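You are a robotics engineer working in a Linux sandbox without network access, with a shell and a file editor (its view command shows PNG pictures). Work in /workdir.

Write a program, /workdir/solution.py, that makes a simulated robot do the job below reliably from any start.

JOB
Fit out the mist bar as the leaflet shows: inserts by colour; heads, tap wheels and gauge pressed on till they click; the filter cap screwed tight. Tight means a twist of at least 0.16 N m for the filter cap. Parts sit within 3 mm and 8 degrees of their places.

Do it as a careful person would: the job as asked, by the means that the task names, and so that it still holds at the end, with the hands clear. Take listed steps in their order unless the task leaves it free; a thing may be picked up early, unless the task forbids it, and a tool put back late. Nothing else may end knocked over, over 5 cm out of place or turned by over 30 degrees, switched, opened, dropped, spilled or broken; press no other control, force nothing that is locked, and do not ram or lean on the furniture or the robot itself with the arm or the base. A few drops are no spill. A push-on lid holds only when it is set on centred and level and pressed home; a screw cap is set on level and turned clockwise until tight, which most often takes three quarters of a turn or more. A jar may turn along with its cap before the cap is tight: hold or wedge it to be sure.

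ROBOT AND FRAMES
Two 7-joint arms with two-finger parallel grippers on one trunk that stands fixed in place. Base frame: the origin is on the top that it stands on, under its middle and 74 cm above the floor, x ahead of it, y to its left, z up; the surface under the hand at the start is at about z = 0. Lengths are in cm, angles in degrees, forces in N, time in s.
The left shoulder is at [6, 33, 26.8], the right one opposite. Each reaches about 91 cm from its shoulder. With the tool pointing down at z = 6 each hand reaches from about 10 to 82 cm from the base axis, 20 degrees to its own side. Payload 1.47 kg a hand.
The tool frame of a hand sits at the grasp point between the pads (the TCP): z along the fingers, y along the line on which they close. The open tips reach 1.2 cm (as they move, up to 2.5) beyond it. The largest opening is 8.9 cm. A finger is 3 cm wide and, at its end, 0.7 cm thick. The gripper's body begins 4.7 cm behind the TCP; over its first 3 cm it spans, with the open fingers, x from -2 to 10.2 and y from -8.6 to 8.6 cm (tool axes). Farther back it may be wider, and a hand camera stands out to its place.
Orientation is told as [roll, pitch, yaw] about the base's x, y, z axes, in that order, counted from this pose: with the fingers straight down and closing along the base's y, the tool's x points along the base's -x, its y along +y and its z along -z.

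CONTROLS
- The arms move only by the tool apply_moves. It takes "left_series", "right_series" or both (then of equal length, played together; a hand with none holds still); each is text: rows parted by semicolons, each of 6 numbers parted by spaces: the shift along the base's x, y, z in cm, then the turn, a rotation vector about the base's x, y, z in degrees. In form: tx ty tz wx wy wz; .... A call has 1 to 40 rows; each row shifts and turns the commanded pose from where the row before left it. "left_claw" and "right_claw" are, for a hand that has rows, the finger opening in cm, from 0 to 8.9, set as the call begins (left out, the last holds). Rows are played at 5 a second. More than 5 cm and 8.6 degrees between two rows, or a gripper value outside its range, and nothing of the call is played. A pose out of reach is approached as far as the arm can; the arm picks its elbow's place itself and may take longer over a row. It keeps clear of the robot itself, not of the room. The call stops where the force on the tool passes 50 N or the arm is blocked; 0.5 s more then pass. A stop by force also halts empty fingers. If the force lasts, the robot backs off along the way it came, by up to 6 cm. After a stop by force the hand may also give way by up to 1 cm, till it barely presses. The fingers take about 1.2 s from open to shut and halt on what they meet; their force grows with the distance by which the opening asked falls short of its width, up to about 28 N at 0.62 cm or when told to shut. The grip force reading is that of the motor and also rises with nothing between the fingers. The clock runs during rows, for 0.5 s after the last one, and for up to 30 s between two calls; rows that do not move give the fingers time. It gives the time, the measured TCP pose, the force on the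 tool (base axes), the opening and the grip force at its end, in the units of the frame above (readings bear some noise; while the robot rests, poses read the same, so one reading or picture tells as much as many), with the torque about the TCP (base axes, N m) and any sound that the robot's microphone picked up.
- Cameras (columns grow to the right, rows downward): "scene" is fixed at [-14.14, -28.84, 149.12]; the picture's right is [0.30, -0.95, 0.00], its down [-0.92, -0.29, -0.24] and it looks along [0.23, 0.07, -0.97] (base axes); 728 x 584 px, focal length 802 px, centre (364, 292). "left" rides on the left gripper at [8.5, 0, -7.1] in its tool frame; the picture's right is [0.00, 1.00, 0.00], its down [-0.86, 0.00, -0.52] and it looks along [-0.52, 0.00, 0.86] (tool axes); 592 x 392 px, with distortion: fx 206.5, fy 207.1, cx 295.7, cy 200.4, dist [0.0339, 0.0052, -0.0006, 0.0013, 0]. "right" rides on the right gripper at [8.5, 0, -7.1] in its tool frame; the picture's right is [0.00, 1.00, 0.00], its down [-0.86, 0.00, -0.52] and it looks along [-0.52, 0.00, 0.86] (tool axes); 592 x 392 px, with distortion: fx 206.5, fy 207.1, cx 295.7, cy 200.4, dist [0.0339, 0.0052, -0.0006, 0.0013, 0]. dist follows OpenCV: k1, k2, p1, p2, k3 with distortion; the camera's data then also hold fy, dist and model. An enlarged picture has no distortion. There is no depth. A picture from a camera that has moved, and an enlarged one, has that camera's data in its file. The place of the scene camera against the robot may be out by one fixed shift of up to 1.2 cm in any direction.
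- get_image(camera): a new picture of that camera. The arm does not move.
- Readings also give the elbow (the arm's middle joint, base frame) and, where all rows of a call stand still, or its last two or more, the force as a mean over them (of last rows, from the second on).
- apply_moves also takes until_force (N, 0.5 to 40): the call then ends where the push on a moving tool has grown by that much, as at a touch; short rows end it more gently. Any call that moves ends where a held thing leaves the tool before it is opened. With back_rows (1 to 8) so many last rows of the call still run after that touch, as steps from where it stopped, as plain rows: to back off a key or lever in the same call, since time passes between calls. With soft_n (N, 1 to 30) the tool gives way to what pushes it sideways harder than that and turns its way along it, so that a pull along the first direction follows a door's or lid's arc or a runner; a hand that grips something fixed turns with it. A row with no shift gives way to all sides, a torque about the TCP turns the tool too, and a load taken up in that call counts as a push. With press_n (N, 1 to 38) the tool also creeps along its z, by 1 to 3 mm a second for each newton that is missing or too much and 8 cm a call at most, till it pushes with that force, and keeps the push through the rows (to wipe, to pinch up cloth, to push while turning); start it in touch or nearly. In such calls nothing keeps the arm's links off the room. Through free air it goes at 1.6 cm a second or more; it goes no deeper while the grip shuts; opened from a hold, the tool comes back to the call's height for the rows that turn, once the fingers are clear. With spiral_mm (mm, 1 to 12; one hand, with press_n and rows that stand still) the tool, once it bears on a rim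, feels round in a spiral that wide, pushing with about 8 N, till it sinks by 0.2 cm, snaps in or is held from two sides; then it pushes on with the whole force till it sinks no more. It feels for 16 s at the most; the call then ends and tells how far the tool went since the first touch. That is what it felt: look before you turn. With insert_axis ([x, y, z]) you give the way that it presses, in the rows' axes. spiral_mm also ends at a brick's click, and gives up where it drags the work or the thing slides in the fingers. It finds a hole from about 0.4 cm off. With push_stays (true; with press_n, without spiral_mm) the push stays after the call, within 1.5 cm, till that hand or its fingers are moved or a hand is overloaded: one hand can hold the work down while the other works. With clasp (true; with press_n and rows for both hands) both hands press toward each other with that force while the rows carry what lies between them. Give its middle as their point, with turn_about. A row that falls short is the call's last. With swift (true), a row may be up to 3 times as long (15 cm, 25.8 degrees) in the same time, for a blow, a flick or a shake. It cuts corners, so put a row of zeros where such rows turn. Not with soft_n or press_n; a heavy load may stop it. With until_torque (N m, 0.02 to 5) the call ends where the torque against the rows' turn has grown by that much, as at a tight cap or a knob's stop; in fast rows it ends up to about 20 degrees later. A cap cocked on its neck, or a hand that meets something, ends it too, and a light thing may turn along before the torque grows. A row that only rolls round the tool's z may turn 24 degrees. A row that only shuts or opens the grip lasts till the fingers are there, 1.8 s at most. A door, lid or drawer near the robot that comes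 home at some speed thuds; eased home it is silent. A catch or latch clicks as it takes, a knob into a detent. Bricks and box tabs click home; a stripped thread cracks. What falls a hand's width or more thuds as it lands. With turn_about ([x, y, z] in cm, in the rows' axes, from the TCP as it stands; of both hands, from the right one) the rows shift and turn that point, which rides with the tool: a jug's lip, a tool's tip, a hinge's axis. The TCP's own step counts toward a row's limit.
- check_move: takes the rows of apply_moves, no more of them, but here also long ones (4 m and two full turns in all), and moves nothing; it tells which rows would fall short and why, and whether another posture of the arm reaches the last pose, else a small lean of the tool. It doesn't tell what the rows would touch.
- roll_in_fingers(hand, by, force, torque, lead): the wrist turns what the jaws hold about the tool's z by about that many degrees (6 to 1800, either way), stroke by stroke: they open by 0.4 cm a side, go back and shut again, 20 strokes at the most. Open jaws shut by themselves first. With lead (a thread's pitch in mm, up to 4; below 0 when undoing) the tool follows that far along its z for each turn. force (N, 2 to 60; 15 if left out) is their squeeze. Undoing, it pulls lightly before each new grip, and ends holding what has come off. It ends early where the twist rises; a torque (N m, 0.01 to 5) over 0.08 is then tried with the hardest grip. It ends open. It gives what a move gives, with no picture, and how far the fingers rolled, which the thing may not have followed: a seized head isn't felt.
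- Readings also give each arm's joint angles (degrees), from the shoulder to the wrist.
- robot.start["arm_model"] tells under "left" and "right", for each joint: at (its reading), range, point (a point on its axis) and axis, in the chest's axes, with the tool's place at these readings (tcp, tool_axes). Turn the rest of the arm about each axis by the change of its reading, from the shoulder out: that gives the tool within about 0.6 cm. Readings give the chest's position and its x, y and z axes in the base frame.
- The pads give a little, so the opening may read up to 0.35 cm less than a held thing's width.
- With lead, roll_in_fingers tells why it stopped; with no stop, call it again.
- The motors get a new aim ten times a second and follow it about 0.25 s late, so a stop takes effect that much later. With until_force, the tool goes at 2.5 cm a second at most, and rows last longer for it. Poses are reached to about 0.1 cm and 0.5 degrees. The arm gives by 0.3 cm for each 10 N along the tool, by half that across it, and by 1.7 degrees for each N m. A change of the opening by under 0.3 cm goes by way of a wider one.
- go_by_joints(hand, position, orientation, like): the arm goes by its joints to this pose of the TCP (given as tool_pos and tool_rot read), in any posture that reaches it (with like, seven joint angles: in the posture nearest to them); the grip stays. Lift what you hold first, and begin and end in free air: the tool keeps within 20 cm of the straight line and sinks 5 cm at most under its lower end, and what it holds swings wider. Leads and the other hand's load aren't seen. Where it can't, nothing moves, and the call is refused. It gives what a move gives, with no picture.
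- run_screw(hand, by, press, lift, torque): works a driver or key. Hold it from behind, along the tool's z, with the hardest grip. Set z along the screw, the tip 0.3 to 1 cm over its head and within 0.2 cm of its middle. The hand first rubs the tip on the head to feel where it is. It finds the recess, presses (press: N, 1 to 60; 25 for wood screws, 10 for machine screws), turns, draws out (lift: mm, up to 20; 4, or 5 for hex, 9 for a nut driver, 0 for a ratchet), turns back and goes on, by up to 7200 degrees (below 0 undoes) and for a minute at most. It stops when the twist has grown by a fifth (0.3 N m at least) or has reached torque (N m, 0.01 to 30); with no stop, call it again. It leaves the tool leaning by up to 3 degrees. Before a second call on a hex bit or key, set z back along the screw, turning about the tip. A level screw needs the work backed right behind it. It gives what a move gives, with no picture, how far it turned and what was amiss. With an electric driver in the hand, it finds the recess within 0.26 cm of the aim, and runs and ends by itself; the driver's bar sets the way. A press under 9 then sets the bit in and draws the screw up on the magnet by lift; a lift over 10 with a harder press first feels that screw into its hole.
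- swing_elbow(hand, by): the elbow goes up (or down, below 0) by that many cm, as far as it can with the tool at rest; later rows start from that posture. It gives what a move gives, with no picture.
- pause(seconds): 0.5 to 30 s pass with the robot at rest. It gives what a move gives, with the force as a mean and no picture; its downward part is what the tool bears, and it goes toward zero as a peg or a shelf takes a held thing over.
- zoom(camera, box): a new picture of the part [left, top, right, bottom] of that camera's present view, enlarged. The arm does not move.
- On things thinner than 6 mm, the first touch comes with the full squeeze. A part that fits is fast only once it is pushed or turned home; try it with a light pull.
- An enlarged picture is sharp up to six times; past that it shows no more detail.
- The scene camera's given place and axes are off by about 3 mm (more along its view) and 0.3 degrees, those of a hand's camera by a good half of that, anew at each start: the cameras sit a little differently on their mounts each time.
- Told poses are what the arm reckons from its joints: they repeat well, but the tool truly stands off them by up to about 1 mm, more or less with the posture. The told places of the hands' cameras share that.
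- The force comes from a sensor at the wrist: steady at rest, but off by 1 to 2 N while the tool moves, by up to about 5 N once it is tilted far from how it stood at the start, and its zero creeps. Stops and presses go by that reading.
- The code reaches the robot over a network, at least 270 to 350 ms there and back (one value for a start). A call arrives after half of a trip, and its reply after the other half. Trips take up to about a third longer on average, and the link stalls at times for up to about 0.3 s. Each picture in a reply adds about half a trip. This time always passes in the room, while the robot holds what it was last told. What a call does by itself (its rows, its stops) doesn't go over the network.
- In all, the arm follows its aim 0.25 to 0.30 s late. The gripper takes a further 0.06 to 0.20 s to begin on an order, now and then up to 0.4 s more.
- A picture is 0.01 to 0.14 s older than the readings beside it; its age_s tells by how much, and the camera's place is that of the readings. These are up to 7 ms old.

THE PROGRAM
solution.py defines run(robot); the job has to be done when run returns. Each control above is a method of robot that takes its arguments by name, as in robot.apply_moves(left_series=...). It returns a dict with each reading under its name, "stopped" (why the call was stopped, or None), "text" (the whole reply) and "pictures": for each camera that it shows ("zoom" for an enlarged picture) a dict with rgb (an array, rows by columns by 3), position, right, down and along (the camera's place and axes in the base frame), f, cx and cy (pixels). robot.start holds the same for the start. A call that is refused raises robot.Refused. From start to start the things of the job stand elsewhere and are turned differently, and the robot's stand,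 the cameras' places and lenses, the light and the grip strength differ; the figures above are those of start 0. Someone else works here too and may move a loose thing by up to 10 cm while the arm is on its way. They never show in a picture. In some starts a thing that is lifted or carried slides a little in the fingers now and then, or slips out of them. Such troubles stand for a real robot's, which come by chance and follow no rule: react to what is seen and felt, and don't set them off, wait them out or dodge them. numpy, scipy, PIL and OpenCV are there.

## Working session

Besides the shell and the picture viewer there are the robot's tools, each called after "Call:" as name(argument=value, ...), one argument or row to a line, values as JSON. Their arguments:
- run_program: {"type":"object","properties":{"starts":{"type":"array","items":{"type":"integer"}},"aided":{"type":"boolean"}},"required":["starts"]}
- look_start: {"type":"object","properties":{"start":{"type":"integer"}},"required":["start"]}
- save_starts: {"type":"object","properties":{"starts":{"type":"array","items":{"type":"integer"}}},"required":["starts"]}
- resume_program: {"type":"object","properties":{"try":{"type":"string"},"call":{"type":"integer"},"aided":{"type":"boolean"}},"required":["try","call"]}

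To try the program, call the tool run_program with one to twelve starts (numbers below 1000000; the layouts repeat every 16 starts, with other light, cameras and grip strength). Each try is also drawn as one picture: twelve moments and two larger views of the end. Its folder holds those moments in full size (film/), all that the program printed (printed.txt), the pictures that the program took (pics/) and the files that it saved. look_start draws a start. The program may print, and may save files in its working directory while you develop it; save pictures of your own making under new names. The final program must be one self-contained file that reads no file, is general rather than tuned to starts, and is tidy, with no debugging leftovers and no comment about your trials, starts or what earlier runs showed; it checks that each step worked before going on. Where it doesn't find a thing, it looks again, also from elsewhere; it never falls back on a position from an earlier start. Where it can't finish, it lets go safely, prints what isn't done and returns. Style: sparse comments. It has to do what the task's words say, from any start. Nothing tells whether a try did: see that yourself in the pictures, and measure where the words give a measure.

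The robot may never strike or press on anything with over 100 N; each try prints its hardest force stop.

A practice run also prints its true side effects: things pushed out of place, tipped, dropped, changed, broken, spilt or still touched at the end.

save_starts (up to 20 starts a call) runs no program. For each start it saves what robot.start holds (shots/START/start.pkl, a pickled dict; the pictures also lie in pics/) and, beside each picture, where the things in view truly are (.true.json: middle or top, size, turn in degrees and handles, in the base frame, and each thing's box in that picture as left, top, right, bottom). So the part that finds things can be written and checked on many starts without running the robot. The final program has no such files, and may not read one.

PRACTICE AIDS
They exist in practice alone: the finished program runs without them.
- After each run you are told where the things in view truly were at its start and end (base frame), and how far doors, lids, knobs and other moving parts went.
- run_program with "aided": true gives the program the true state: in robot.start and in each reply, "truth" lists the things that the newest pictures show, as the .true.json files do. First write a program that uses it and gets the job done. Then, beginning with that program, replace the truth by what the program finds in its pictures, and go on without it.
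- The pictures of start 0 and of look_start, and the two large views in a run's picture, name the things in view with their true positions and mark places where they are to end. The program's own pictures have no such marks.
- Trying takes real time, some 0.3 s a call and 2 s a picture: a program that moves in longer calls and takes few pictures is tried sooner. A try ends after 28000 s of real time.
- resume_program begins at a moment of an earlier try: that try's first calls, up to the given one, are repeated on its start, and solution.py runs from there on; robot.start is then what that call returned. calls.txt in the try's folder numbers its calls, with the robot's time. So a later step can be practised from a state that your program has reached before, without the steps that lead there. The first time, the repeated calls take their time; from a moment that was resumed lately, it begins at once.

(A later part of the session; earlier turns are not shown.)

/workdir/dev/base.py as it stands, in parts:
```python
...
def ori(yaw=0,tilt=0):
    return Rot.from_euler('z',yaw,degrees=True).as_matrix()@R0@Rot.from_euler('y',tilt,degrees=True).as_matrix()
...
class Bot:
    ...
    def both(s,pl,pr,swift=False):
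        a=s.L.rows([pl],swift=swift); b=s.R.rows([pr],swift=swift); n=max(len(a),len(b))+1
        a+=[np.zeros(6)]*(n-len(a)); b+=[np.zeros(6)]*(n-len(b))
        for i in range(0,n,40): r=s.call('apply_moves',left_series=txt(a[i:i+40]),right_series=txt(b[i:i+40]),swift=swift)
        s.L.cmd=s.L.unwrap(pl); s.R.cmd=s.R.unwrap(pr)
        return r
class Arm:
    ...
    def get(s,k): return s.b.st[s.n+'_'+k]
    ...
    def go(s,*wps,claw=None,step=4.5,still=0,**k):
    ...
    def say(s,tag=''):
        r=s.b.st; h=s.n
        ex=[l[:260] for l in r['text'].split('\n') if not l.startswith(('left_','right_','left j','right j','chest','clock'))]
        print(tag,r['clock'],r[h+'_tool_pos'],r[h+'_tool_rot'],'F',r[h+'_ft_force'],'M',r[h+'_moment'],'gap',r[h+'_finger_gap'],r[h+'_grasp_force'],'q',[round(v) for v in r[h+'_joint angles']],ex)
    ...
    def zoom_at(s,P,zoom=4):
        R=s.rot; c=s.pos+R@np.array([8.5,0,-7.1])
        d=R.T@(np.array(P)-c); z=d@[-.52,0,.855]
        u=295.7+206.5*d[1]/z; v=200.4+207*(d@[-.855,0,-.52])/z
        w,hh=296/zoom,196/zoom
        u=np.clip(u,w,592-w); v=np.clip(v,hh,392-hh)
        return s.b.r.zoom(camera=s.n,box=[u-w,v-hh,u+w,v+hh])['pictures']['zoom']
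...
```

View /tmp/m.png

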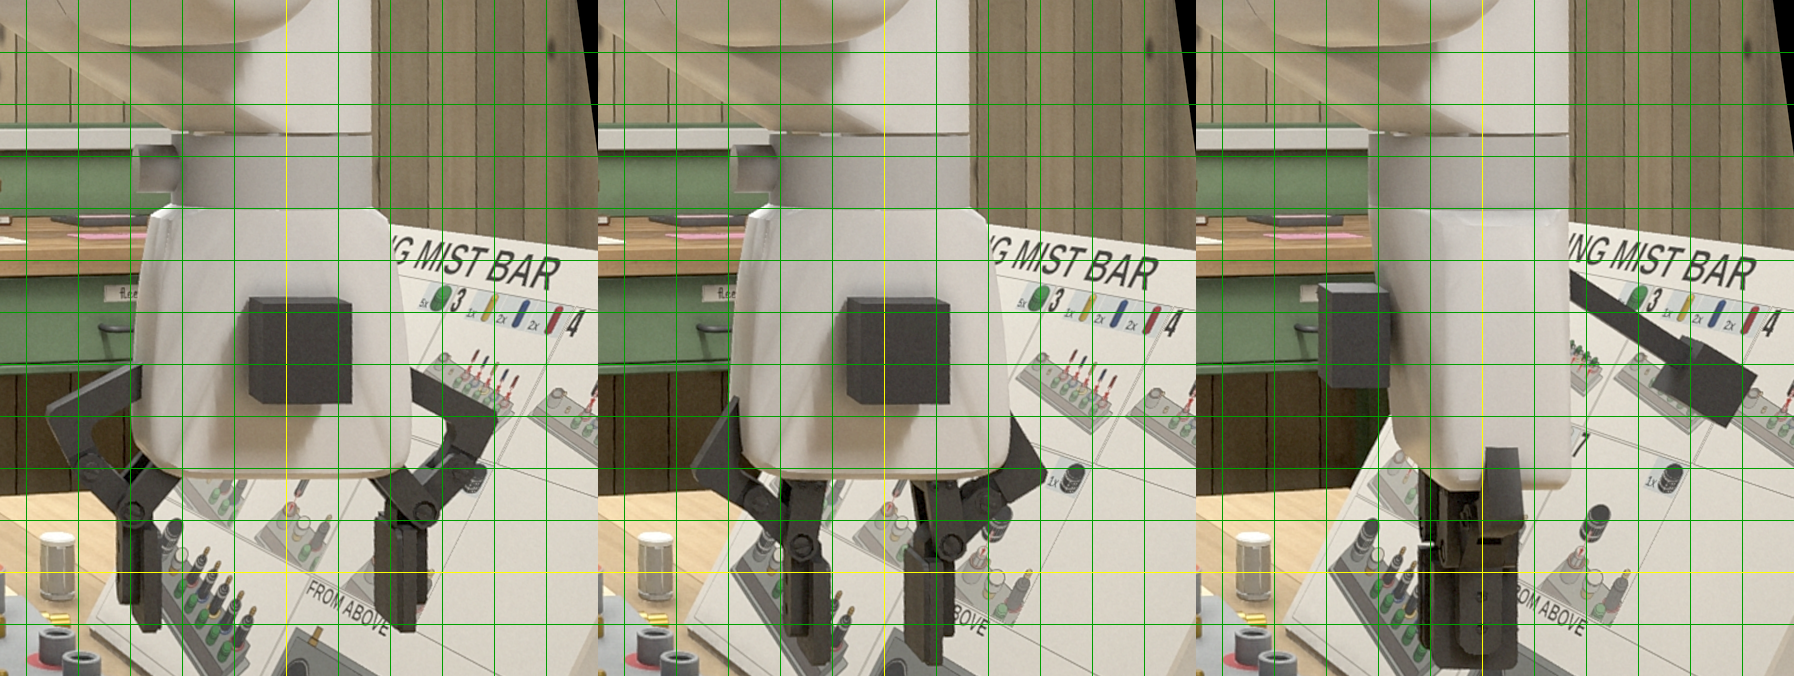

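View /tmp/m1.png

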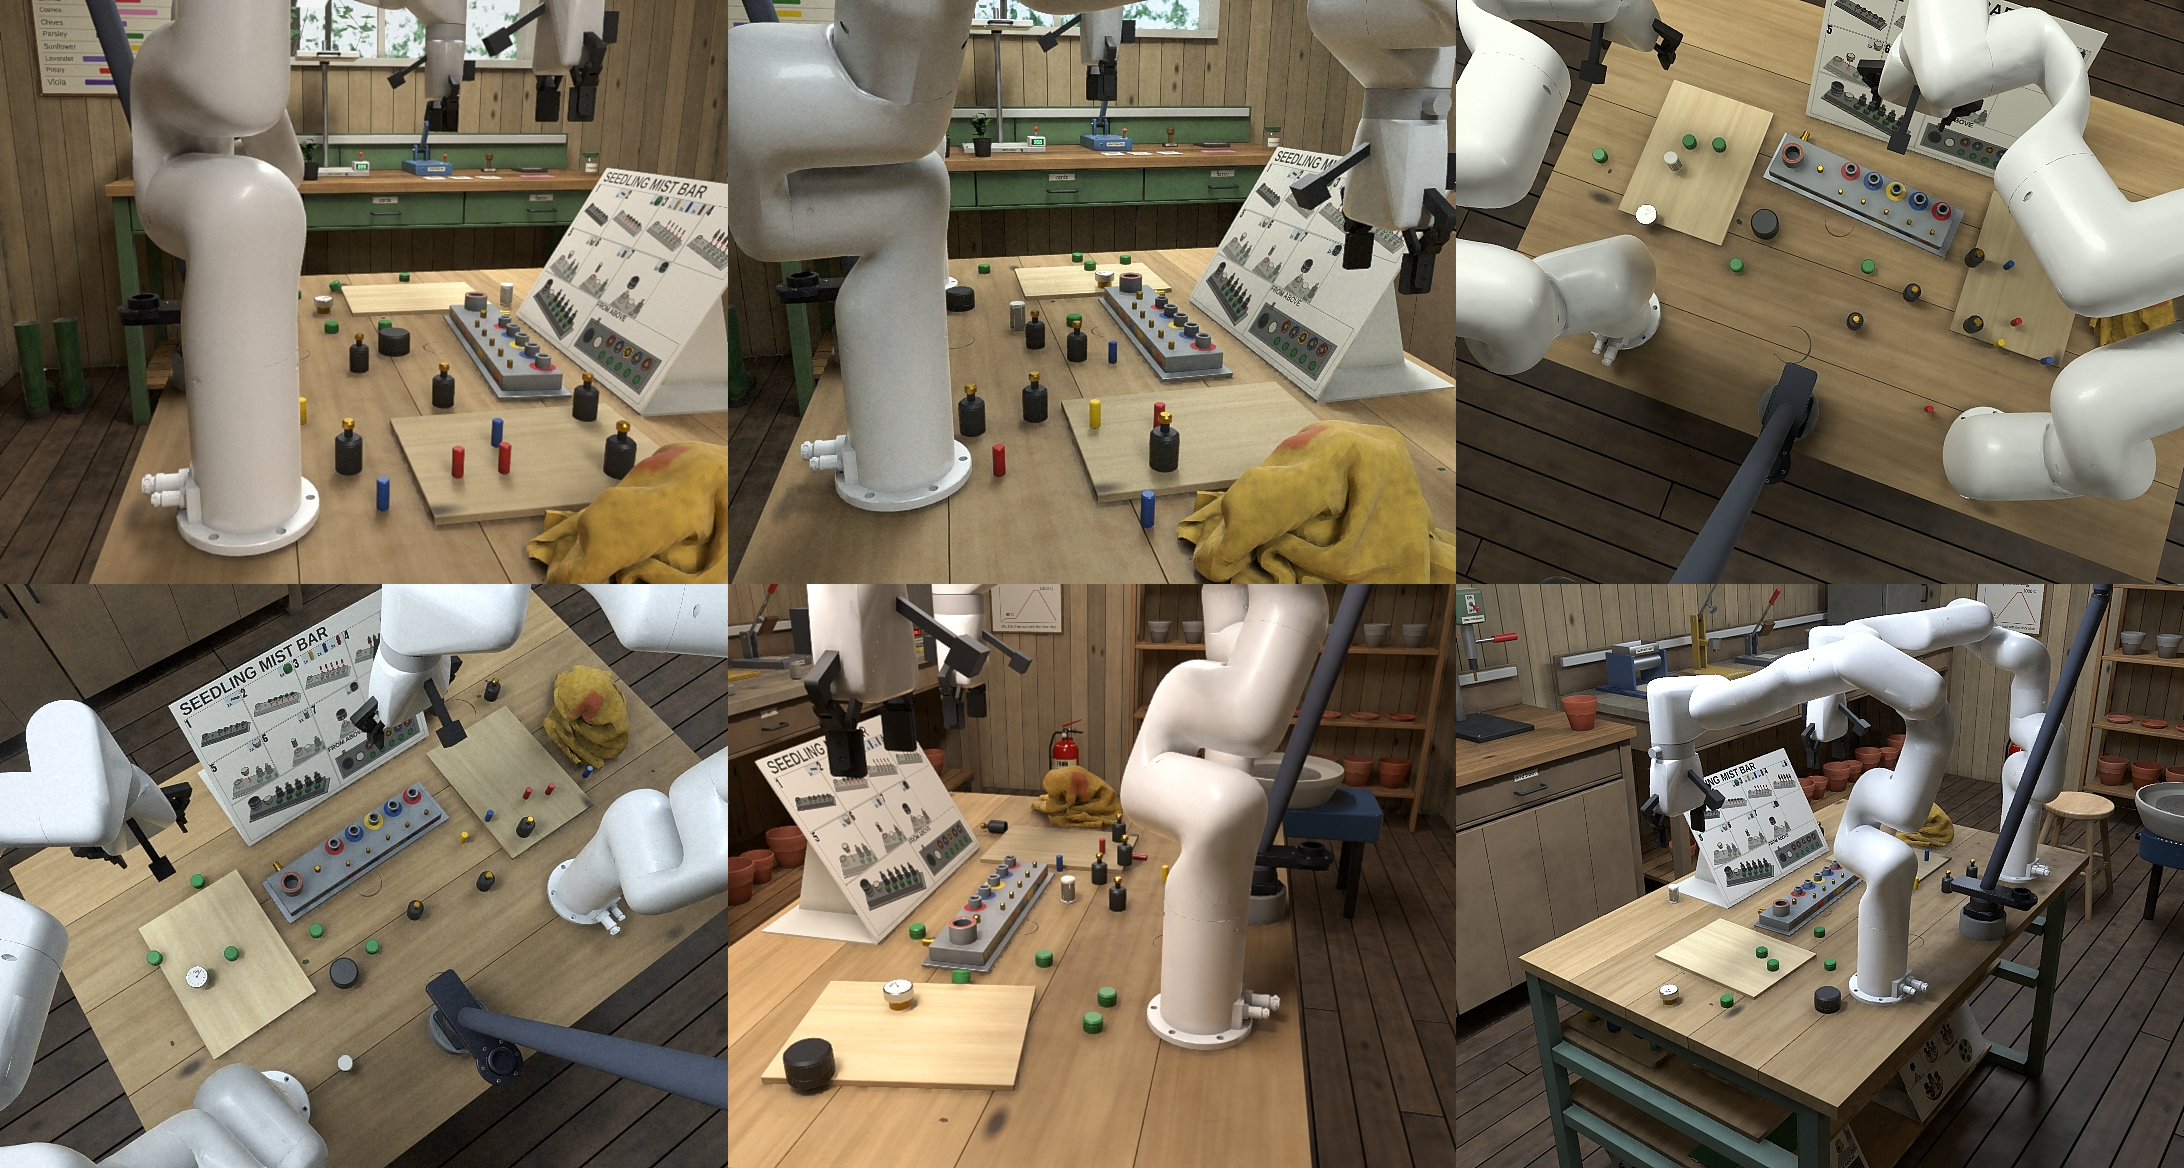

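```bash
cd /workdir; cat > dev/mont.py <<'EOF'
import cv2, numpy as np, sys
def mont(ims,cols=3,w=592,h=392,out='/tmp/m.png'):
    ims=[cv2.imread(i) if isinstance(i,str) else i for i in ims]
    ims=[cv2.resize(i,(w,h),interpolation=cv2.INTER_AREA) for i in ims]
    while len(ims)%cols: ims.append(np.zeros((h,w,3),'u1'))
    cv2.imwrite(out,np.vstack([np.hstack(ims[k:k+cols]) for k in range(0,len(ims),cols)]))
if __name__=='__main__': mont(sys.argv[3:],int(sys.argv[1]),int(sys.argv[2]),int(int(sys.argv[2])*392/592))
EOF
python3 dev/mont.py 3 592 $(ls runs/006_start14/pics/*.png | sed -n '4p;7p;10,15p;18p')
```

```text
(no output)
```

View /tmp/m.png

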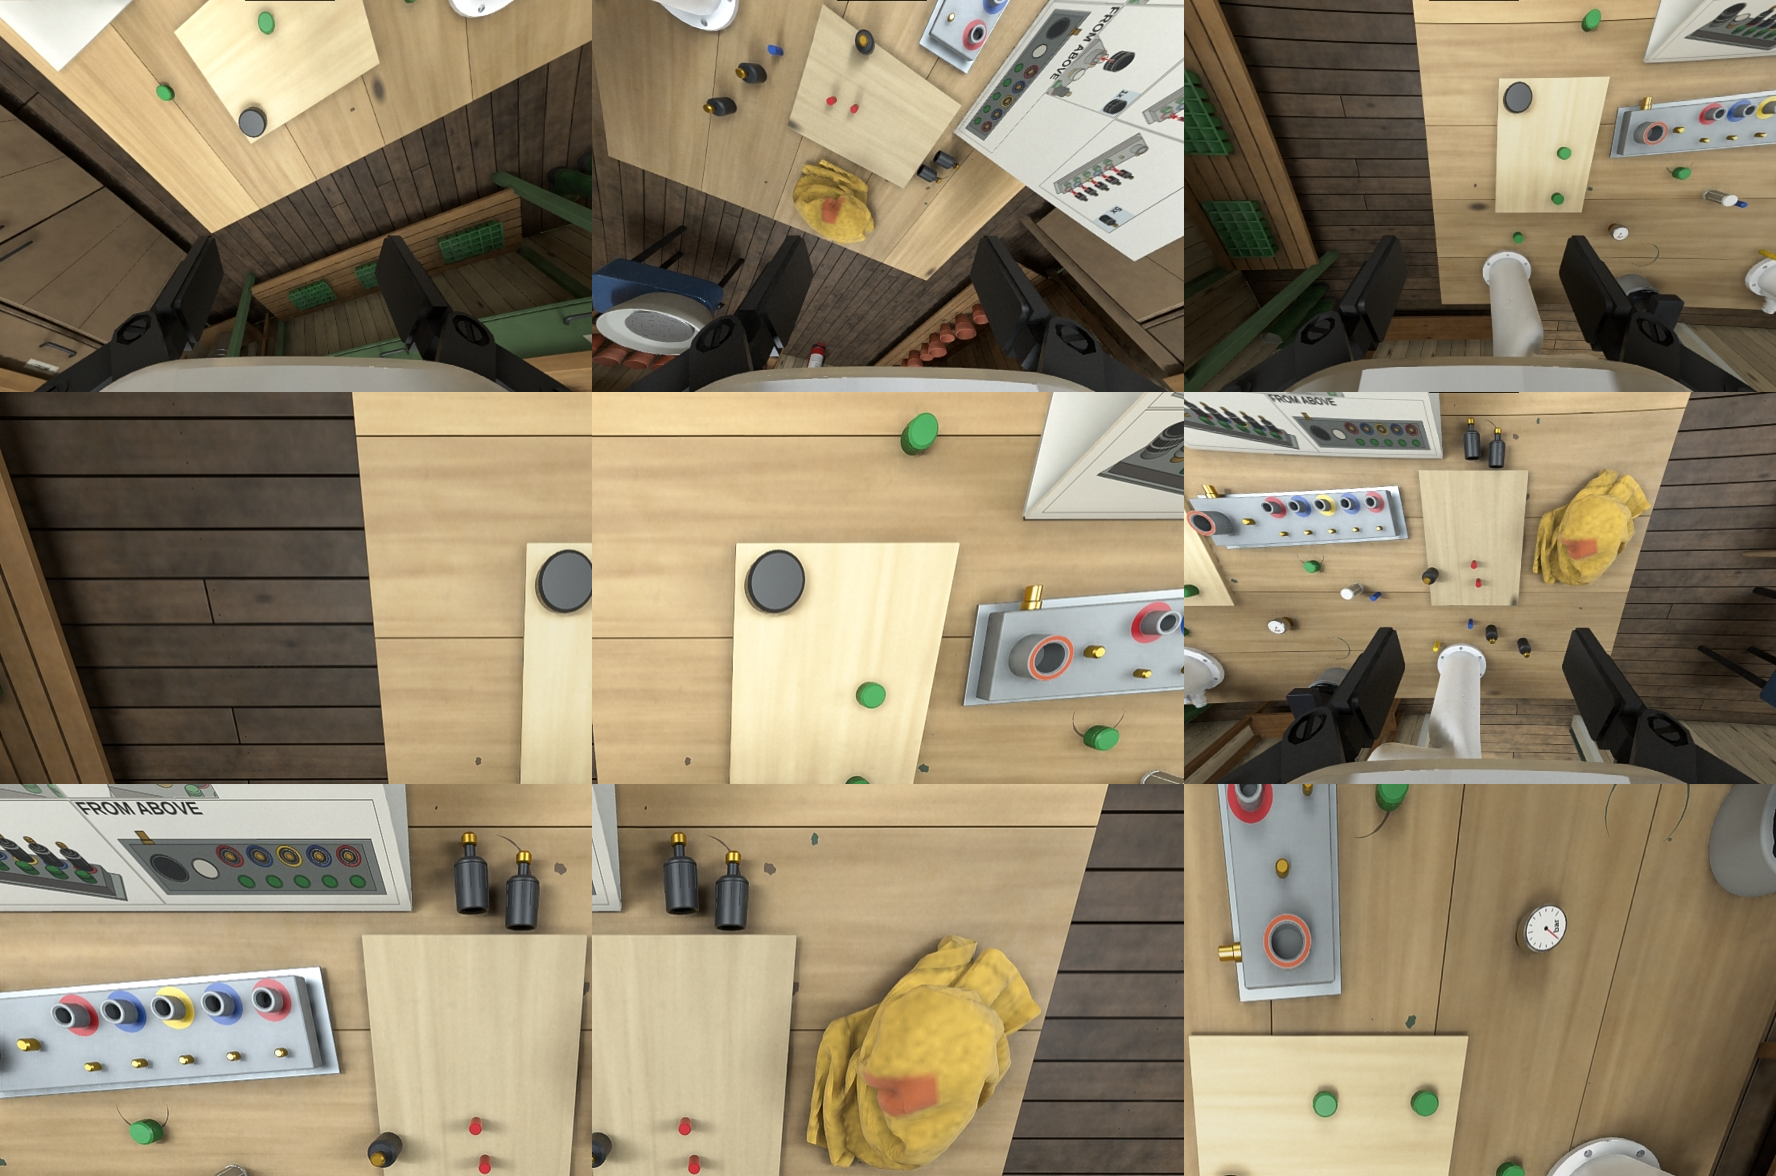

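```bash
cd /workdir/dev; python3 - <<'EOF'
import pickle
ids={i:pickle.load(open(f'/workdir/shots/{i}/start.pkl','rb'))['left_tool_pos'][:2] for i in range(16)}
open('ids.py','w').write(f'''IDS={ids}
def layout(robot):
    p=robot.start['left_tool_pos']
    return min(IDS,key=lambda i:abs(IDS[i][0]-p[0])+abs(IDS[i][1]-p[1]))
import builtins
_log=open('log.txt','w')
def print(*a):
    builtins.print(*a,file=_log,flush=True)
def view(A,P,yaw,tilt,dist,zooms=(3,),off=0):
    R=ori(yaw,tilt); al=R@np.array([-.52,0,.855]); dn=R@np.array([-.855,0,-.52])
    d=al-dn*.35; d/=np.linalg.norm(d)
    p=np.array(P)-d*dist-R@np.array([8.5,0,-7.1])
    A.go([*p,yaw,tilt],still=1,swift=True); A.say('view')
    return [A.zoom_at(P,z) for z in zooms]
''')
EOF
cat > e4.py <<'EOF'
def run(robot):
    b=Bot(robot); k=layout(robot); L,R=b.L,b.R
    if k==2:
        b.both([36,40,30,-90,0],[30,-40,30,-90,0],swift=True)
        for y in (19,8,-3):
            for yaw,tilt in ((-90,15),(-90,-12),(5,-10)):
                view(L,[42.8,y,3.5],yaw,tilt,24,(2.2,))
        for P in ([28.6,14.7,1.6],[30.7,6.6,1.4],[22,2,2.7],[22,27,.9]):
            view(L,P,-100,15,22,(5,))
            view(L,P,-100,-35,24,(5,))
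    if k==14:
        view(R,[53.7,-38.4,1.4],-15,10,24,(4,)); view(R,[53.7,-38.4,1.4],-15,-30,24,(4,)); view(R,[53.7,-38.4,1.4],-90,10,24,(4,))
        b.both([36,40,30,90,0],[30,-25,25,-90,0],swift=True)
        view(R,[27.1,-10.2,2.1],-90,15,24,(5,)); view(R,[27.1,-10.2,2.1],-90,-35,26,(5,));view(R,[25.6,-14.6,1.5],-90,-35,26,(6,))
    if k==4:
        for yaw,t in ((-90,-30),(-90,15),(-180,-30),(-230,-20),(0,-30)): view(L,[24.5,63.7,1.2],yaw,t,22,(6,))
    if k==1:
        for yaw,t in ((-80,-30),(-80,15),(-170,-30),(-255,-30)): view(R,[23.7,.8,.6],yaw,t,25,(6,))
EOF
cat base.py ids.py e4.py > ../solution.py
```

```text
(no output)
```

Call:
run_program(
  starts=[2,14,4,1],
)

```text
start 2: the program ran to its end; ended at 55 s after 35 calls; force stops 0; side effects: none; picture: runs/007_start2/film.png
truly, at the start (base frame, cm): mist bar middle [42.8, 8.2, 2.8], turned -91.0 degrees; blue flow insert middle [29.3, -18.8, 2.4], turned 160.0 degrees; blue flow insert middle [24.1, -30.5, 2.4], turned 66.0 degrees; red flow insert middle [33.1, -21.5, 2.4], turned -90.0 degrees; filter screen middle [17.6, 34.9, 2.1], turned -133.0 degrees; mist head middle [46.4, -20.5, 3.6], turned 152.0 degrees; tap wheel middle [22.4, 26.6, 0.9], turned 35.0 degrees; mist head middle [36.6, -28.7, 3.6], turned 32.0 degrees; tap wheel middle [37.1, 47.6, 1.8], turned -78.0 degrees; tap wheel middle [36.5, 40.1, 1.8], turned -158.0 degrees; mist head middle [21.6, 2.2, 2.7], turned -135.0 degrees; tap wheel middle [29.5, 57.7, 0.9], turned 163.0 degrees; mist head middle [33.1, -12.6, 3.6], turned 159.0 degrees; tap wheel middle [17.2, 46.3, 0.9], turned -117.0 degrees; filter cap middle [28.6, 14.7, 1.6], turned 55.0 degrees; pressure gauge middle [30.7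, 6.6, 1.4], turned 30.0 degrees
truly, at the end (base frame, cm): mist bar middle [42.8, 8.2, 2.8], turned -91.0 degrees; red flow insert middle [7.3, -11.4, 1.5], turned 128.0 degrees; blue flow insert middle [29.3, -18.8, 2.4], turned 160.0 degrees; blue flow insert middle [24.1, -30.5, 2.4], turned 66.0 degrees; red flow insert middle [33.1, -21.5, 2.4], turned -90.0 degrees; filter screen middle [17.6, 34.9, 2.1], turned -133.0 degrees; tap wheel middle [22.4, 26.6, 0.9], turned 35.0 degrees; mist head middle [36.6, -28.7, 3.6], turned 32.0 degrees; tap wheel middle [37.1, 47.6, 1.8], turned -78.0 degrees; mist head middle [18.6, -28.6, 2.7], turned -87.0 degrees; tap wheel middle [36.5, 40.1, 1.8], turned -158.0 degrees; mist head middle [21.6, 2.2, 2.7], turned -135.0 degrees; tap wheel middle [29.5, 57.7, 0.9], turned 163.0 degrees; mist head middle [33.1, -12.6, 3.6], turned 159.0 degrees; tap wheel middle [17.2, 46.3, 0.9], turned -117.0 degrees; filter cap middle [28.6, 14.7, 1.6], turned 55.0 degrees

start 14: the program ran to its end; ended at 16 s after 13 calls; force stops 0; side effects: none; picture: runs/007_start14/film.png
truly, at the start (base frame, cm): mist bar middle [42.0, -4.7, 2.8], turned -86.0 degrees; red flow insert middle [29.1, -37.4, 2.4], turned -45.0 degrees; blue flow insert middle [25.6, -14.6, 1.5], turned -67.0 degrees; blue flow insert middle [18.7, -35.5, 1.5], turned 158.0 degrees; red flow insert middle [33.1, -36.5, 2.4], turned -90.0 degrees; filter screen middle [27.1, -10.2, 2.1], turned 47.0 degrees; mist head middle [30.7, -27.4, 3.6], turned 110.0 degrees; tap wheel middle [16.3, 30.7, 0.9], turned 96.0 degrees; mist head middle [53.1, -40.6, 1.4], turned 89.0 degrees; tap wheel middle [26.8, 22.8, 1.8], turned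 -90.0 degrees; mist head middle [16.3, -40.5, 2.7], turned -17.0 degrees; tap wheel middle [57.8, 21.6, 0.9], turned -56.0 degrees; mist head middle [12.6, -48.4, 2.7], turned -114.0 degrees; tap wheel middle [32.0, -2.3, 0.9], turned 90.0 degrees; mist head middle [54.3, -36.3, 1.4], turned 93.0 degrees; tap wheel middle [36.7, 22.9, 1.8], turned 65.0 degrees
truly, at the end (base frame, cm): mist bar middle [42.0, -4.7, 2.8], turned -86.0 degrees; red flow insert middle [29.1, -37.4, 2.4], turned -45.0 degrees; blue flow insert middle [25.6, -14.6, 1.5], turned -67.0 degrees; yellow flow insert middle [12.5, -27.1, 1.5], turned -52.0 degrees; blue flow insert middle [18.7, -35.5, 1.5], turned 158.0 degrees; red flow insert middle [33.1, -36.5, 2.4], turned -90.0 degrees; filter screen middle [27.1, -10.2, 2.1], turned 47.0 degrees; mist head middle [30.7, -27.4, 3.6], turned 110.0 degrees; tap wheel middle [16.3, 30.7, 0.9], turned 96.0 degrees; mist head middle [53.1, -40.6, 1.4], turned 89.0 degrees; tap wheel middle [26.8, 22.8, 1.8], turned -90.0 degrees; mist head middle [16.3, -40.5, 2.7], turned -17.0 degrees; tap wheel middle [57.8, 21.6, 0.9], turned -56.0 degrees; mist head middle [12.6, -48.4, 2.7], turned -114.0 degrees; tap wheel middle [32.0, -2.3, 0.9], turned 90.0 degrees; mist head middle [54.3, -36.3, 1.4], turned 93.0 degrees

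start 4: the program ran to its end; ended at 15 s after 10 calls; force stops 0; side effects: none; picture: runs/007_start4/film.png
truly, at the start (base frame, cm): mist bar middle [41.2, 19.7, 2.8], turned -86.0 degrees; red flow insert middle [11.9, -2.4, 1.5], turned 125.0 degrees; blue flow insert middle [28.4, -6.4, 2.4], turned 74.0 degrees; yellow flow insert middle [24.2, -2.7, 2.4], turned 61.0 degrees; blue flow insert middle [24.7, -25.7, 1.5], turned 102.0 degrees; red flow insert middle [35.6, -14.1, 2.4], turned -41.0 degrees; filter screen middle [28.9, 31.8, 2.1], turned -60.0 degrees; mist head middle [20.3, 10.2, 2.7], turned -102.0 degrees; tap wheel middle [24.5, 63.7, 1.2], turned 0.0 degrees; mist head middle [41.7, -7.2, 3.6], turned 5.0 degrees; tap wheel middle [54.6, 42.6, 0.9], turned 145.0 degrees; mist head middle [48.9, -20.6, 3.6], turned 7.0 degrees; tap wheel middle [49.8, 57.1, 1.8], turned 152.0 degrees; mist head middle [52.8, -11.9, 1.4], turned 89.0 degrees; tap wheel middle [8.0, 59.5, 0.9], turned 123.0 degrees; mist head middle [32.1, -19.7, 3.6], turned 102.0 degrees
truly, at the end (base frame, cm): mist bar middle [41.2, 19.7, 2.8], turned -86.0 degrees; red flow insert middle [11.9, -2.4, 1.5], turned 125.0 degrees; blue flow insert middle [28.4, -6.4, 2.4], turned 74.0 degrees; yellow flow insert middle [24.2, -2.7, 2.4], turned 61.0 degrees; blue flow insert middle [24.7, -25.7, 1.5], turned 102.0 degrees; red flow insert middle [35.6, -14.1, 2.4], turned -41.0 degrees; filter screen middle [28.9, 31.8, 2.1], turned -60.0 degrees; mist head middle [20.3, 10.2, 2.7], turned -102.0 degrees; tap wheel middle [24.5, 63.7, 1.2], turned 0.0 degrees; mist head middle [41.7, -7.2, 3.6], turned 5.0 degrees; tap wheel middle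 [54.6, 42.6, 0.9], turned 145.0 degrees; mist head middle [48.9, -20.6, 3.6], turned 7.0 degrees; tap wheel middle [49.8, 57.1, 1.8], turned 152.0 degrees; mist head middle [52.8, -11.9, 1.4], turned 89.0 degrees; tap wheel middle [8.0, 59.5, 0.9], turned 123.0 degrees; mist head middle [32.1, -19.7, 3.6], turned 102.0 degrees

start 1: the program ran to its end; ended at 10 s after 8 calls; force stops 0; side effects: none; picture: runs/007_start1/film.png
truly, at the start (base frame, cm): mist bar middle [38.9, 19.1, 2.8], turned -87.0 degrees; red flow insert middle [24.1, -9.5, 2.4], turned 88.0 degrees; blue flow insert middle [33.3, -5.3, 2.4], turned -91.0 degrees; yellow flow insert middle [23.7, 0.8, 0.6], turned -166.0 degrees; blue flow insert middle [18.3, -26.7, 1.5], turned -173.0 degrees; red flow insert middle [32.7, -16.8, 2.4], turned -129.0 degrees; filter screen middle [28.8, 36.5, 2.1], turned -132.0 degrees; mist head middle [48.1, -21.5, 3.6], turned -82.0 degrees; tap wheel middle [27.6, 26.1, 0.9], turned -19.0 degrees; mist head middle [39.9, -18.3, 3.6], turned 103.0 degrees; tap wheel middle [49.1, 43.4, 1.8], turned -8.0 degrees; mist head middle [19.1, 11.7, 2.7], turned 59.0 degrees; tap wheel middle [27.2, 19.3, 0.9], turned 18.0 degrees; mist head middle [11.6, -8.5, 2.7], turned -105.0 degrees; tap wheel middle [18.7, 49.3, 0.9], turned -20.0 degrees; mist head middle [25.8, 5.4, 2.7], turned 115.0 degrees
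truly, at the end (base frame, cm): mist bar middle [38.9, 19.1, 2.8], turned -87.0 degrees; red flow insert middle [24.1, -9.5, 2.4], turned 88.0 degrees; blue flow insert middle [33.3, -5.3, 2.4], turned -91.0 degrees; yellow flow insert middle [23.7, 0.8, 0.6], turned -166.0 degrees; blue flow insert middle [18.3, -26.7, 1.5], turned -173.0 degrees; filter screen middle [28.8, 36.5, 2.1], turned -132.0 degrees; mist head middle [48.1, -21.5, 3.6], turned -82.0 degrees; tap wheel middle [27.6, 26.1, 0.9], turned -19.0 degrees; tap wheel middle [49.1, 43.4, 1.8], turned -8.0 degrees; mist head middle [19.1, 11.7, 2.7], turned 59.0 degrees; tap wheel middle [27.2, 19.3, 0.9], turned 18.0 degrees; mist head middle [11.6, -8.5, 2.7], turned -105.0 degrees; tap wheel middle [18.7, 49.3, 0.9], turned -20.0 degrees; mist head middle [25.8, 5.4, 2.7], turned 115.0 degrees; tap wheel middle [17.0, 27.1, 0.9], turned -168.0 degrees; filter cap middle [21.7, 37.8, 1.6], turned -152.0 degrees
```

```bash
cd /workdir; ls runs/007_start2; python3 dev/mont.py 4 500 $(ls runs/007_start2/pics/*zoom.png | tail -8) runs/007_start{14,4,1}/pics/*zoom.png
```

```text
calls.txt
film
film.png
log.txt
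pics
printed.txt
solution.py
```

View /tmp/m.png

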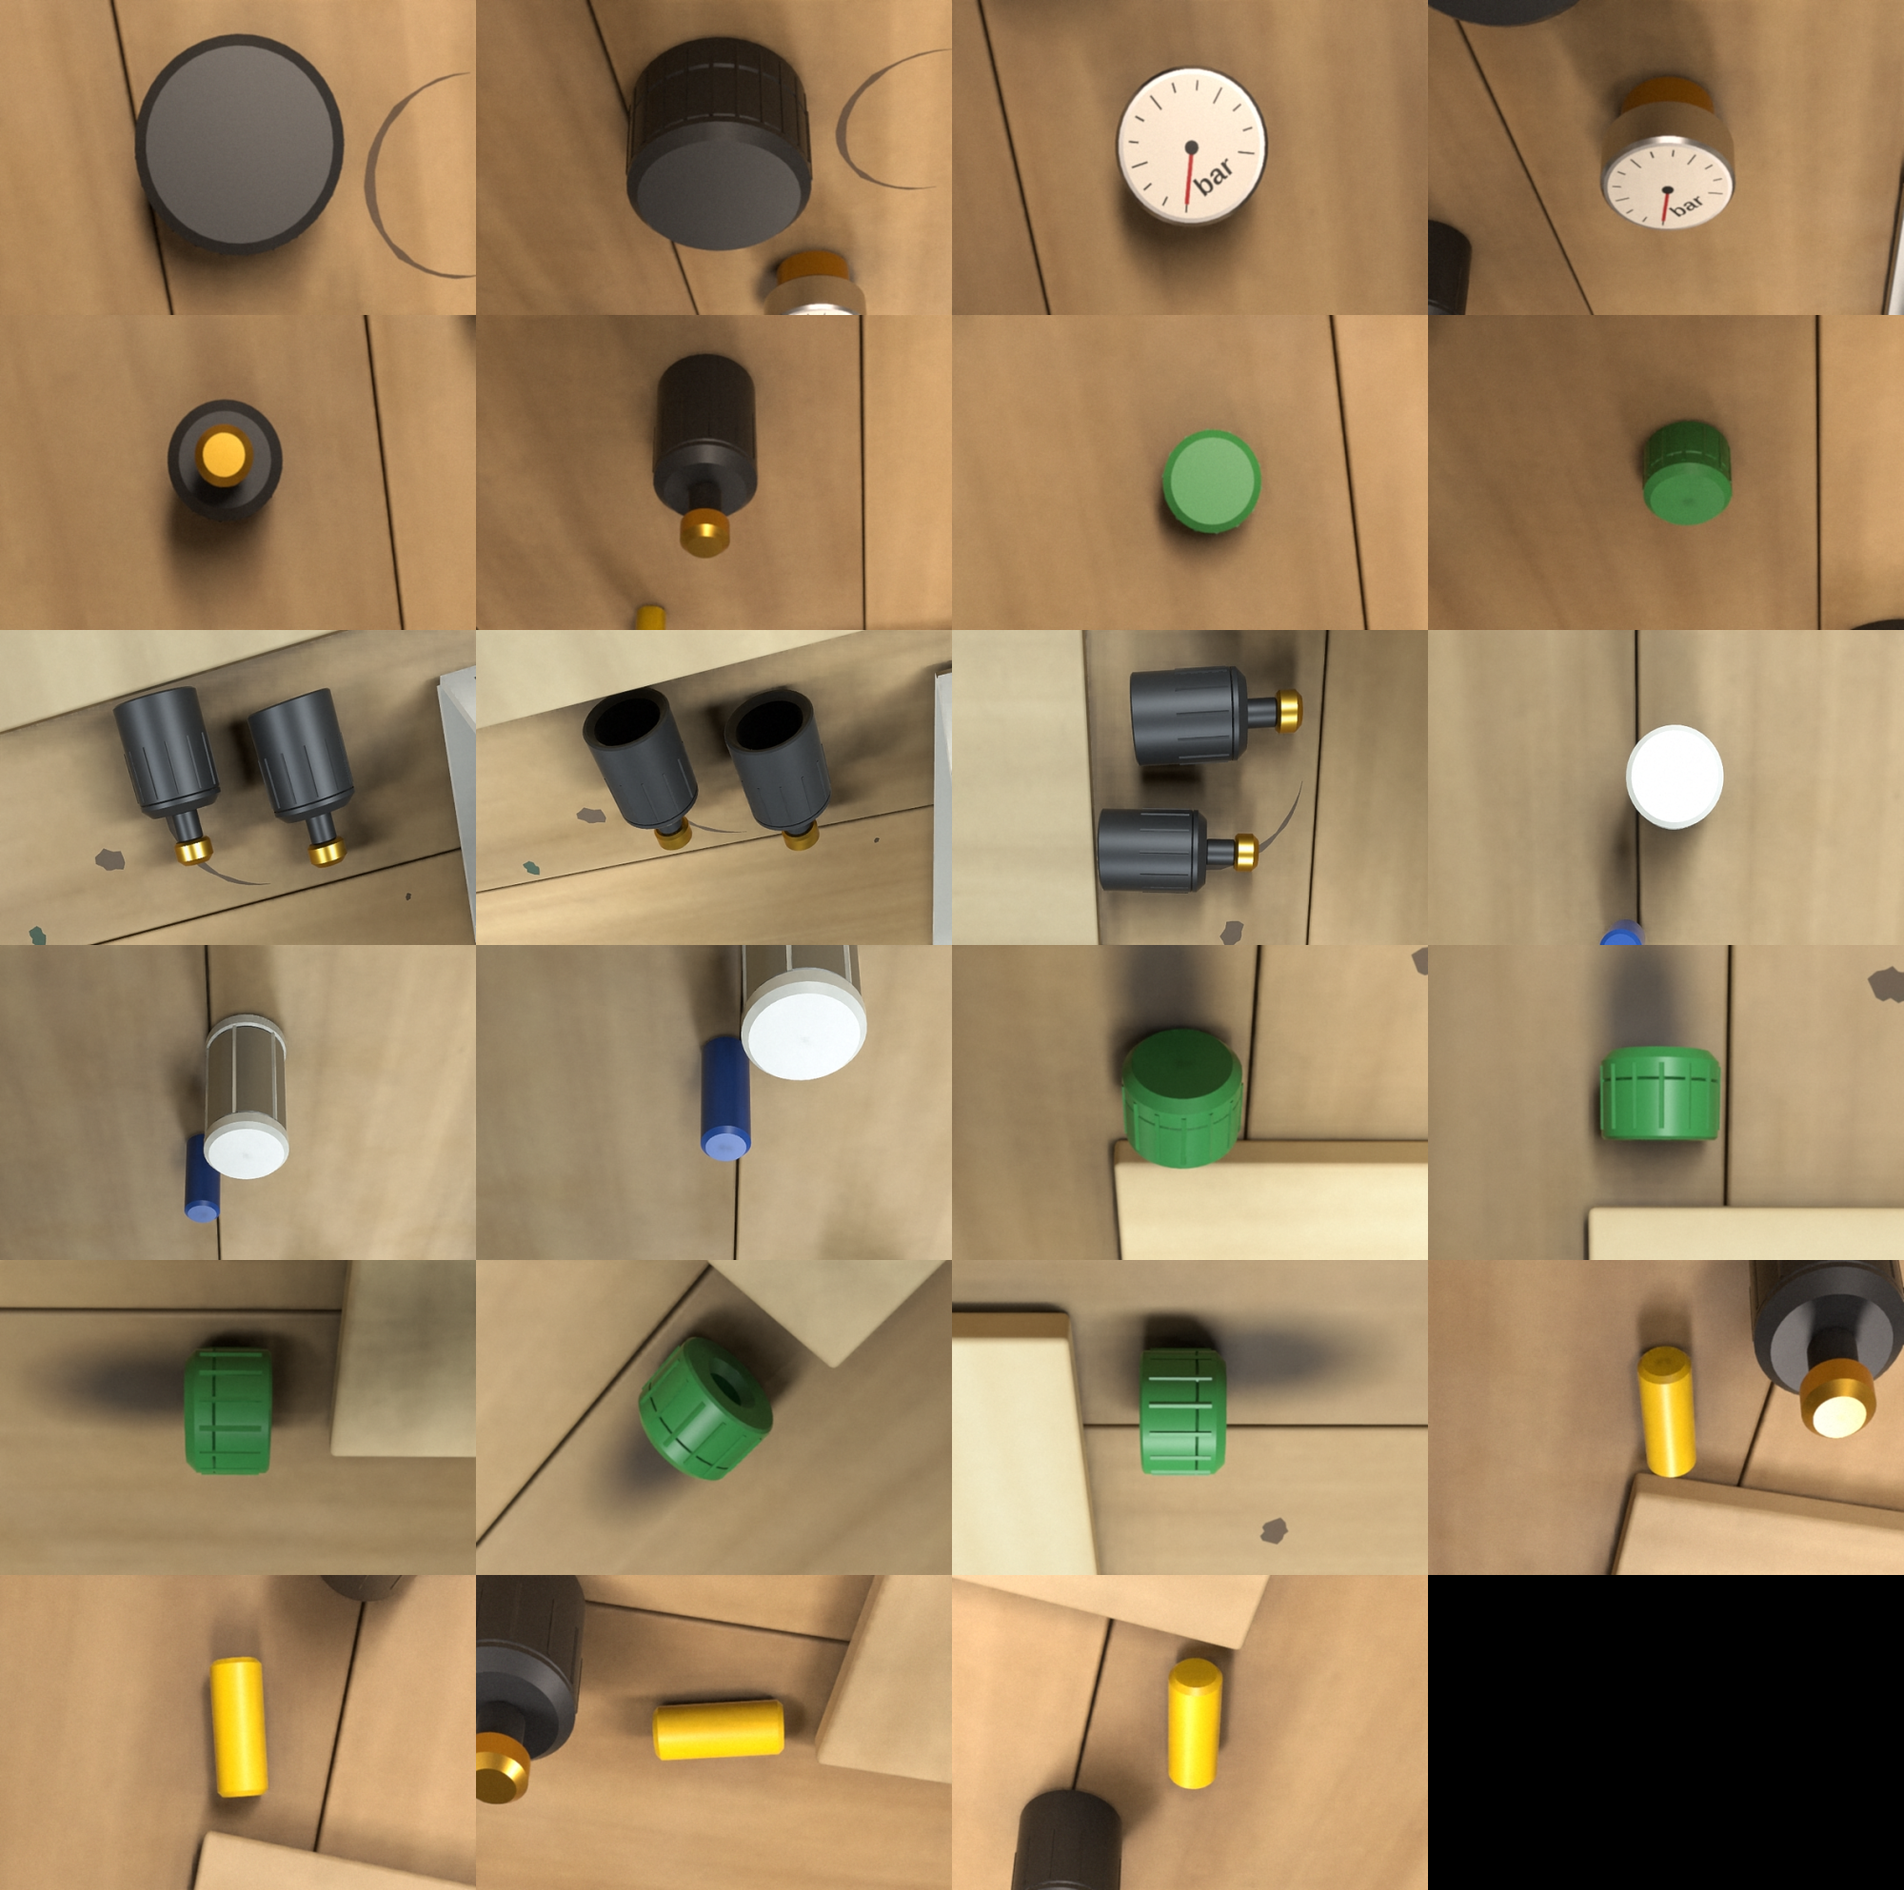

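```bash
cd /workdir/dev; cat > util.py <<'EOF'
import cv2, numpy as np, json, glob
def load(f):
    c=json.load(open(f[:-3]+'json')); c={k:(np.array(v,float) if isinstance(v,list) else v) for k,v in c.items()}
    c['rgb']=cv2.imread(f)[...,::-1].copy(); c['file']=f; return c
def proj(c,P):
    D=np.asarray(P)-c['position']; d=D@c['along']
    return np.stack([c['cx']+c['f']*(D@c['right'])/d,c['cy']+c.get('fy',c['f'])*(D@c['down'])/d],-1)
def rect(c,O,ex,ey,xr,yr,s):
    X,Y=np.meshgrid(np.arange(*xr,1/s),np.arange(*yr,1/s))
    uv=proj(c,np.array(O)+X[...,None]*np.array(ex)+Y[...,None]*np.array(ey)).astype('f4')
    o=cv2.remap(c['rgb'],uv[...,0],uv[...,1],cv2.INTER_CUBIC)[...,::-1].copy()
    for k in range(int(np.ceil(xr[0])),int(xr[1])+1): cv2.line(o,(round((k-xr[0])*s),0),(round((k-xr[0])*s),9999),(0,255,255) if k==0 else (255,160,0),1)
    for k in range(int(np.ceil(yr[0])),int(yr[1])+1): cv2.line(o,(0,round((k-yr[0])*s)),(9999,round((k-yr[0])*s)),(0,255,255) if k==0 else (255,160,0),1)
    return o
EOF
cat ../runs/007_start2/pics/003_zoom.json ../runs/007_start2/pics/004_zoom.json 2>/dev/null; echo; python3 - <<'EOF'
from util import *
fs=sorted(glob.glob('../runs/007_start2/pics/*zoom.png'))
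a=np.radians(-1); ex=np.array([-np.sin(a),np.cos(a),0]); ey=np.array([np.cos(a),np.sin(a),0])
o=[rect(load(fs[i]),[42.8,8.2,3.2],ex,ey,r,(-6,6),45) for i,r in ((6,(-19,0)),(0,(0,19)))]
o2=[rect(load(fs[i]),[42.8,8.2,3.2],ex,ey,r,(-6,6),45) for i,r in ((8,(-19,0)),(2,(0,19)))]
cv2.imwrite('/tmp/m.png',np.vstack([np.hstack(o),np.hstack(o2)]))
EOF
```

```text
{"position": [42.78, 17.73, 27.36], "right": [1.0, 0.0024, -0.0025], "down": [0.003, -0.9597, 0.2811], "along": [-0.0017, -0.2811, -0.9597], "f": 461.0, "cx": 297.1, "cy": 356.3, "age_s": 0.094}
```

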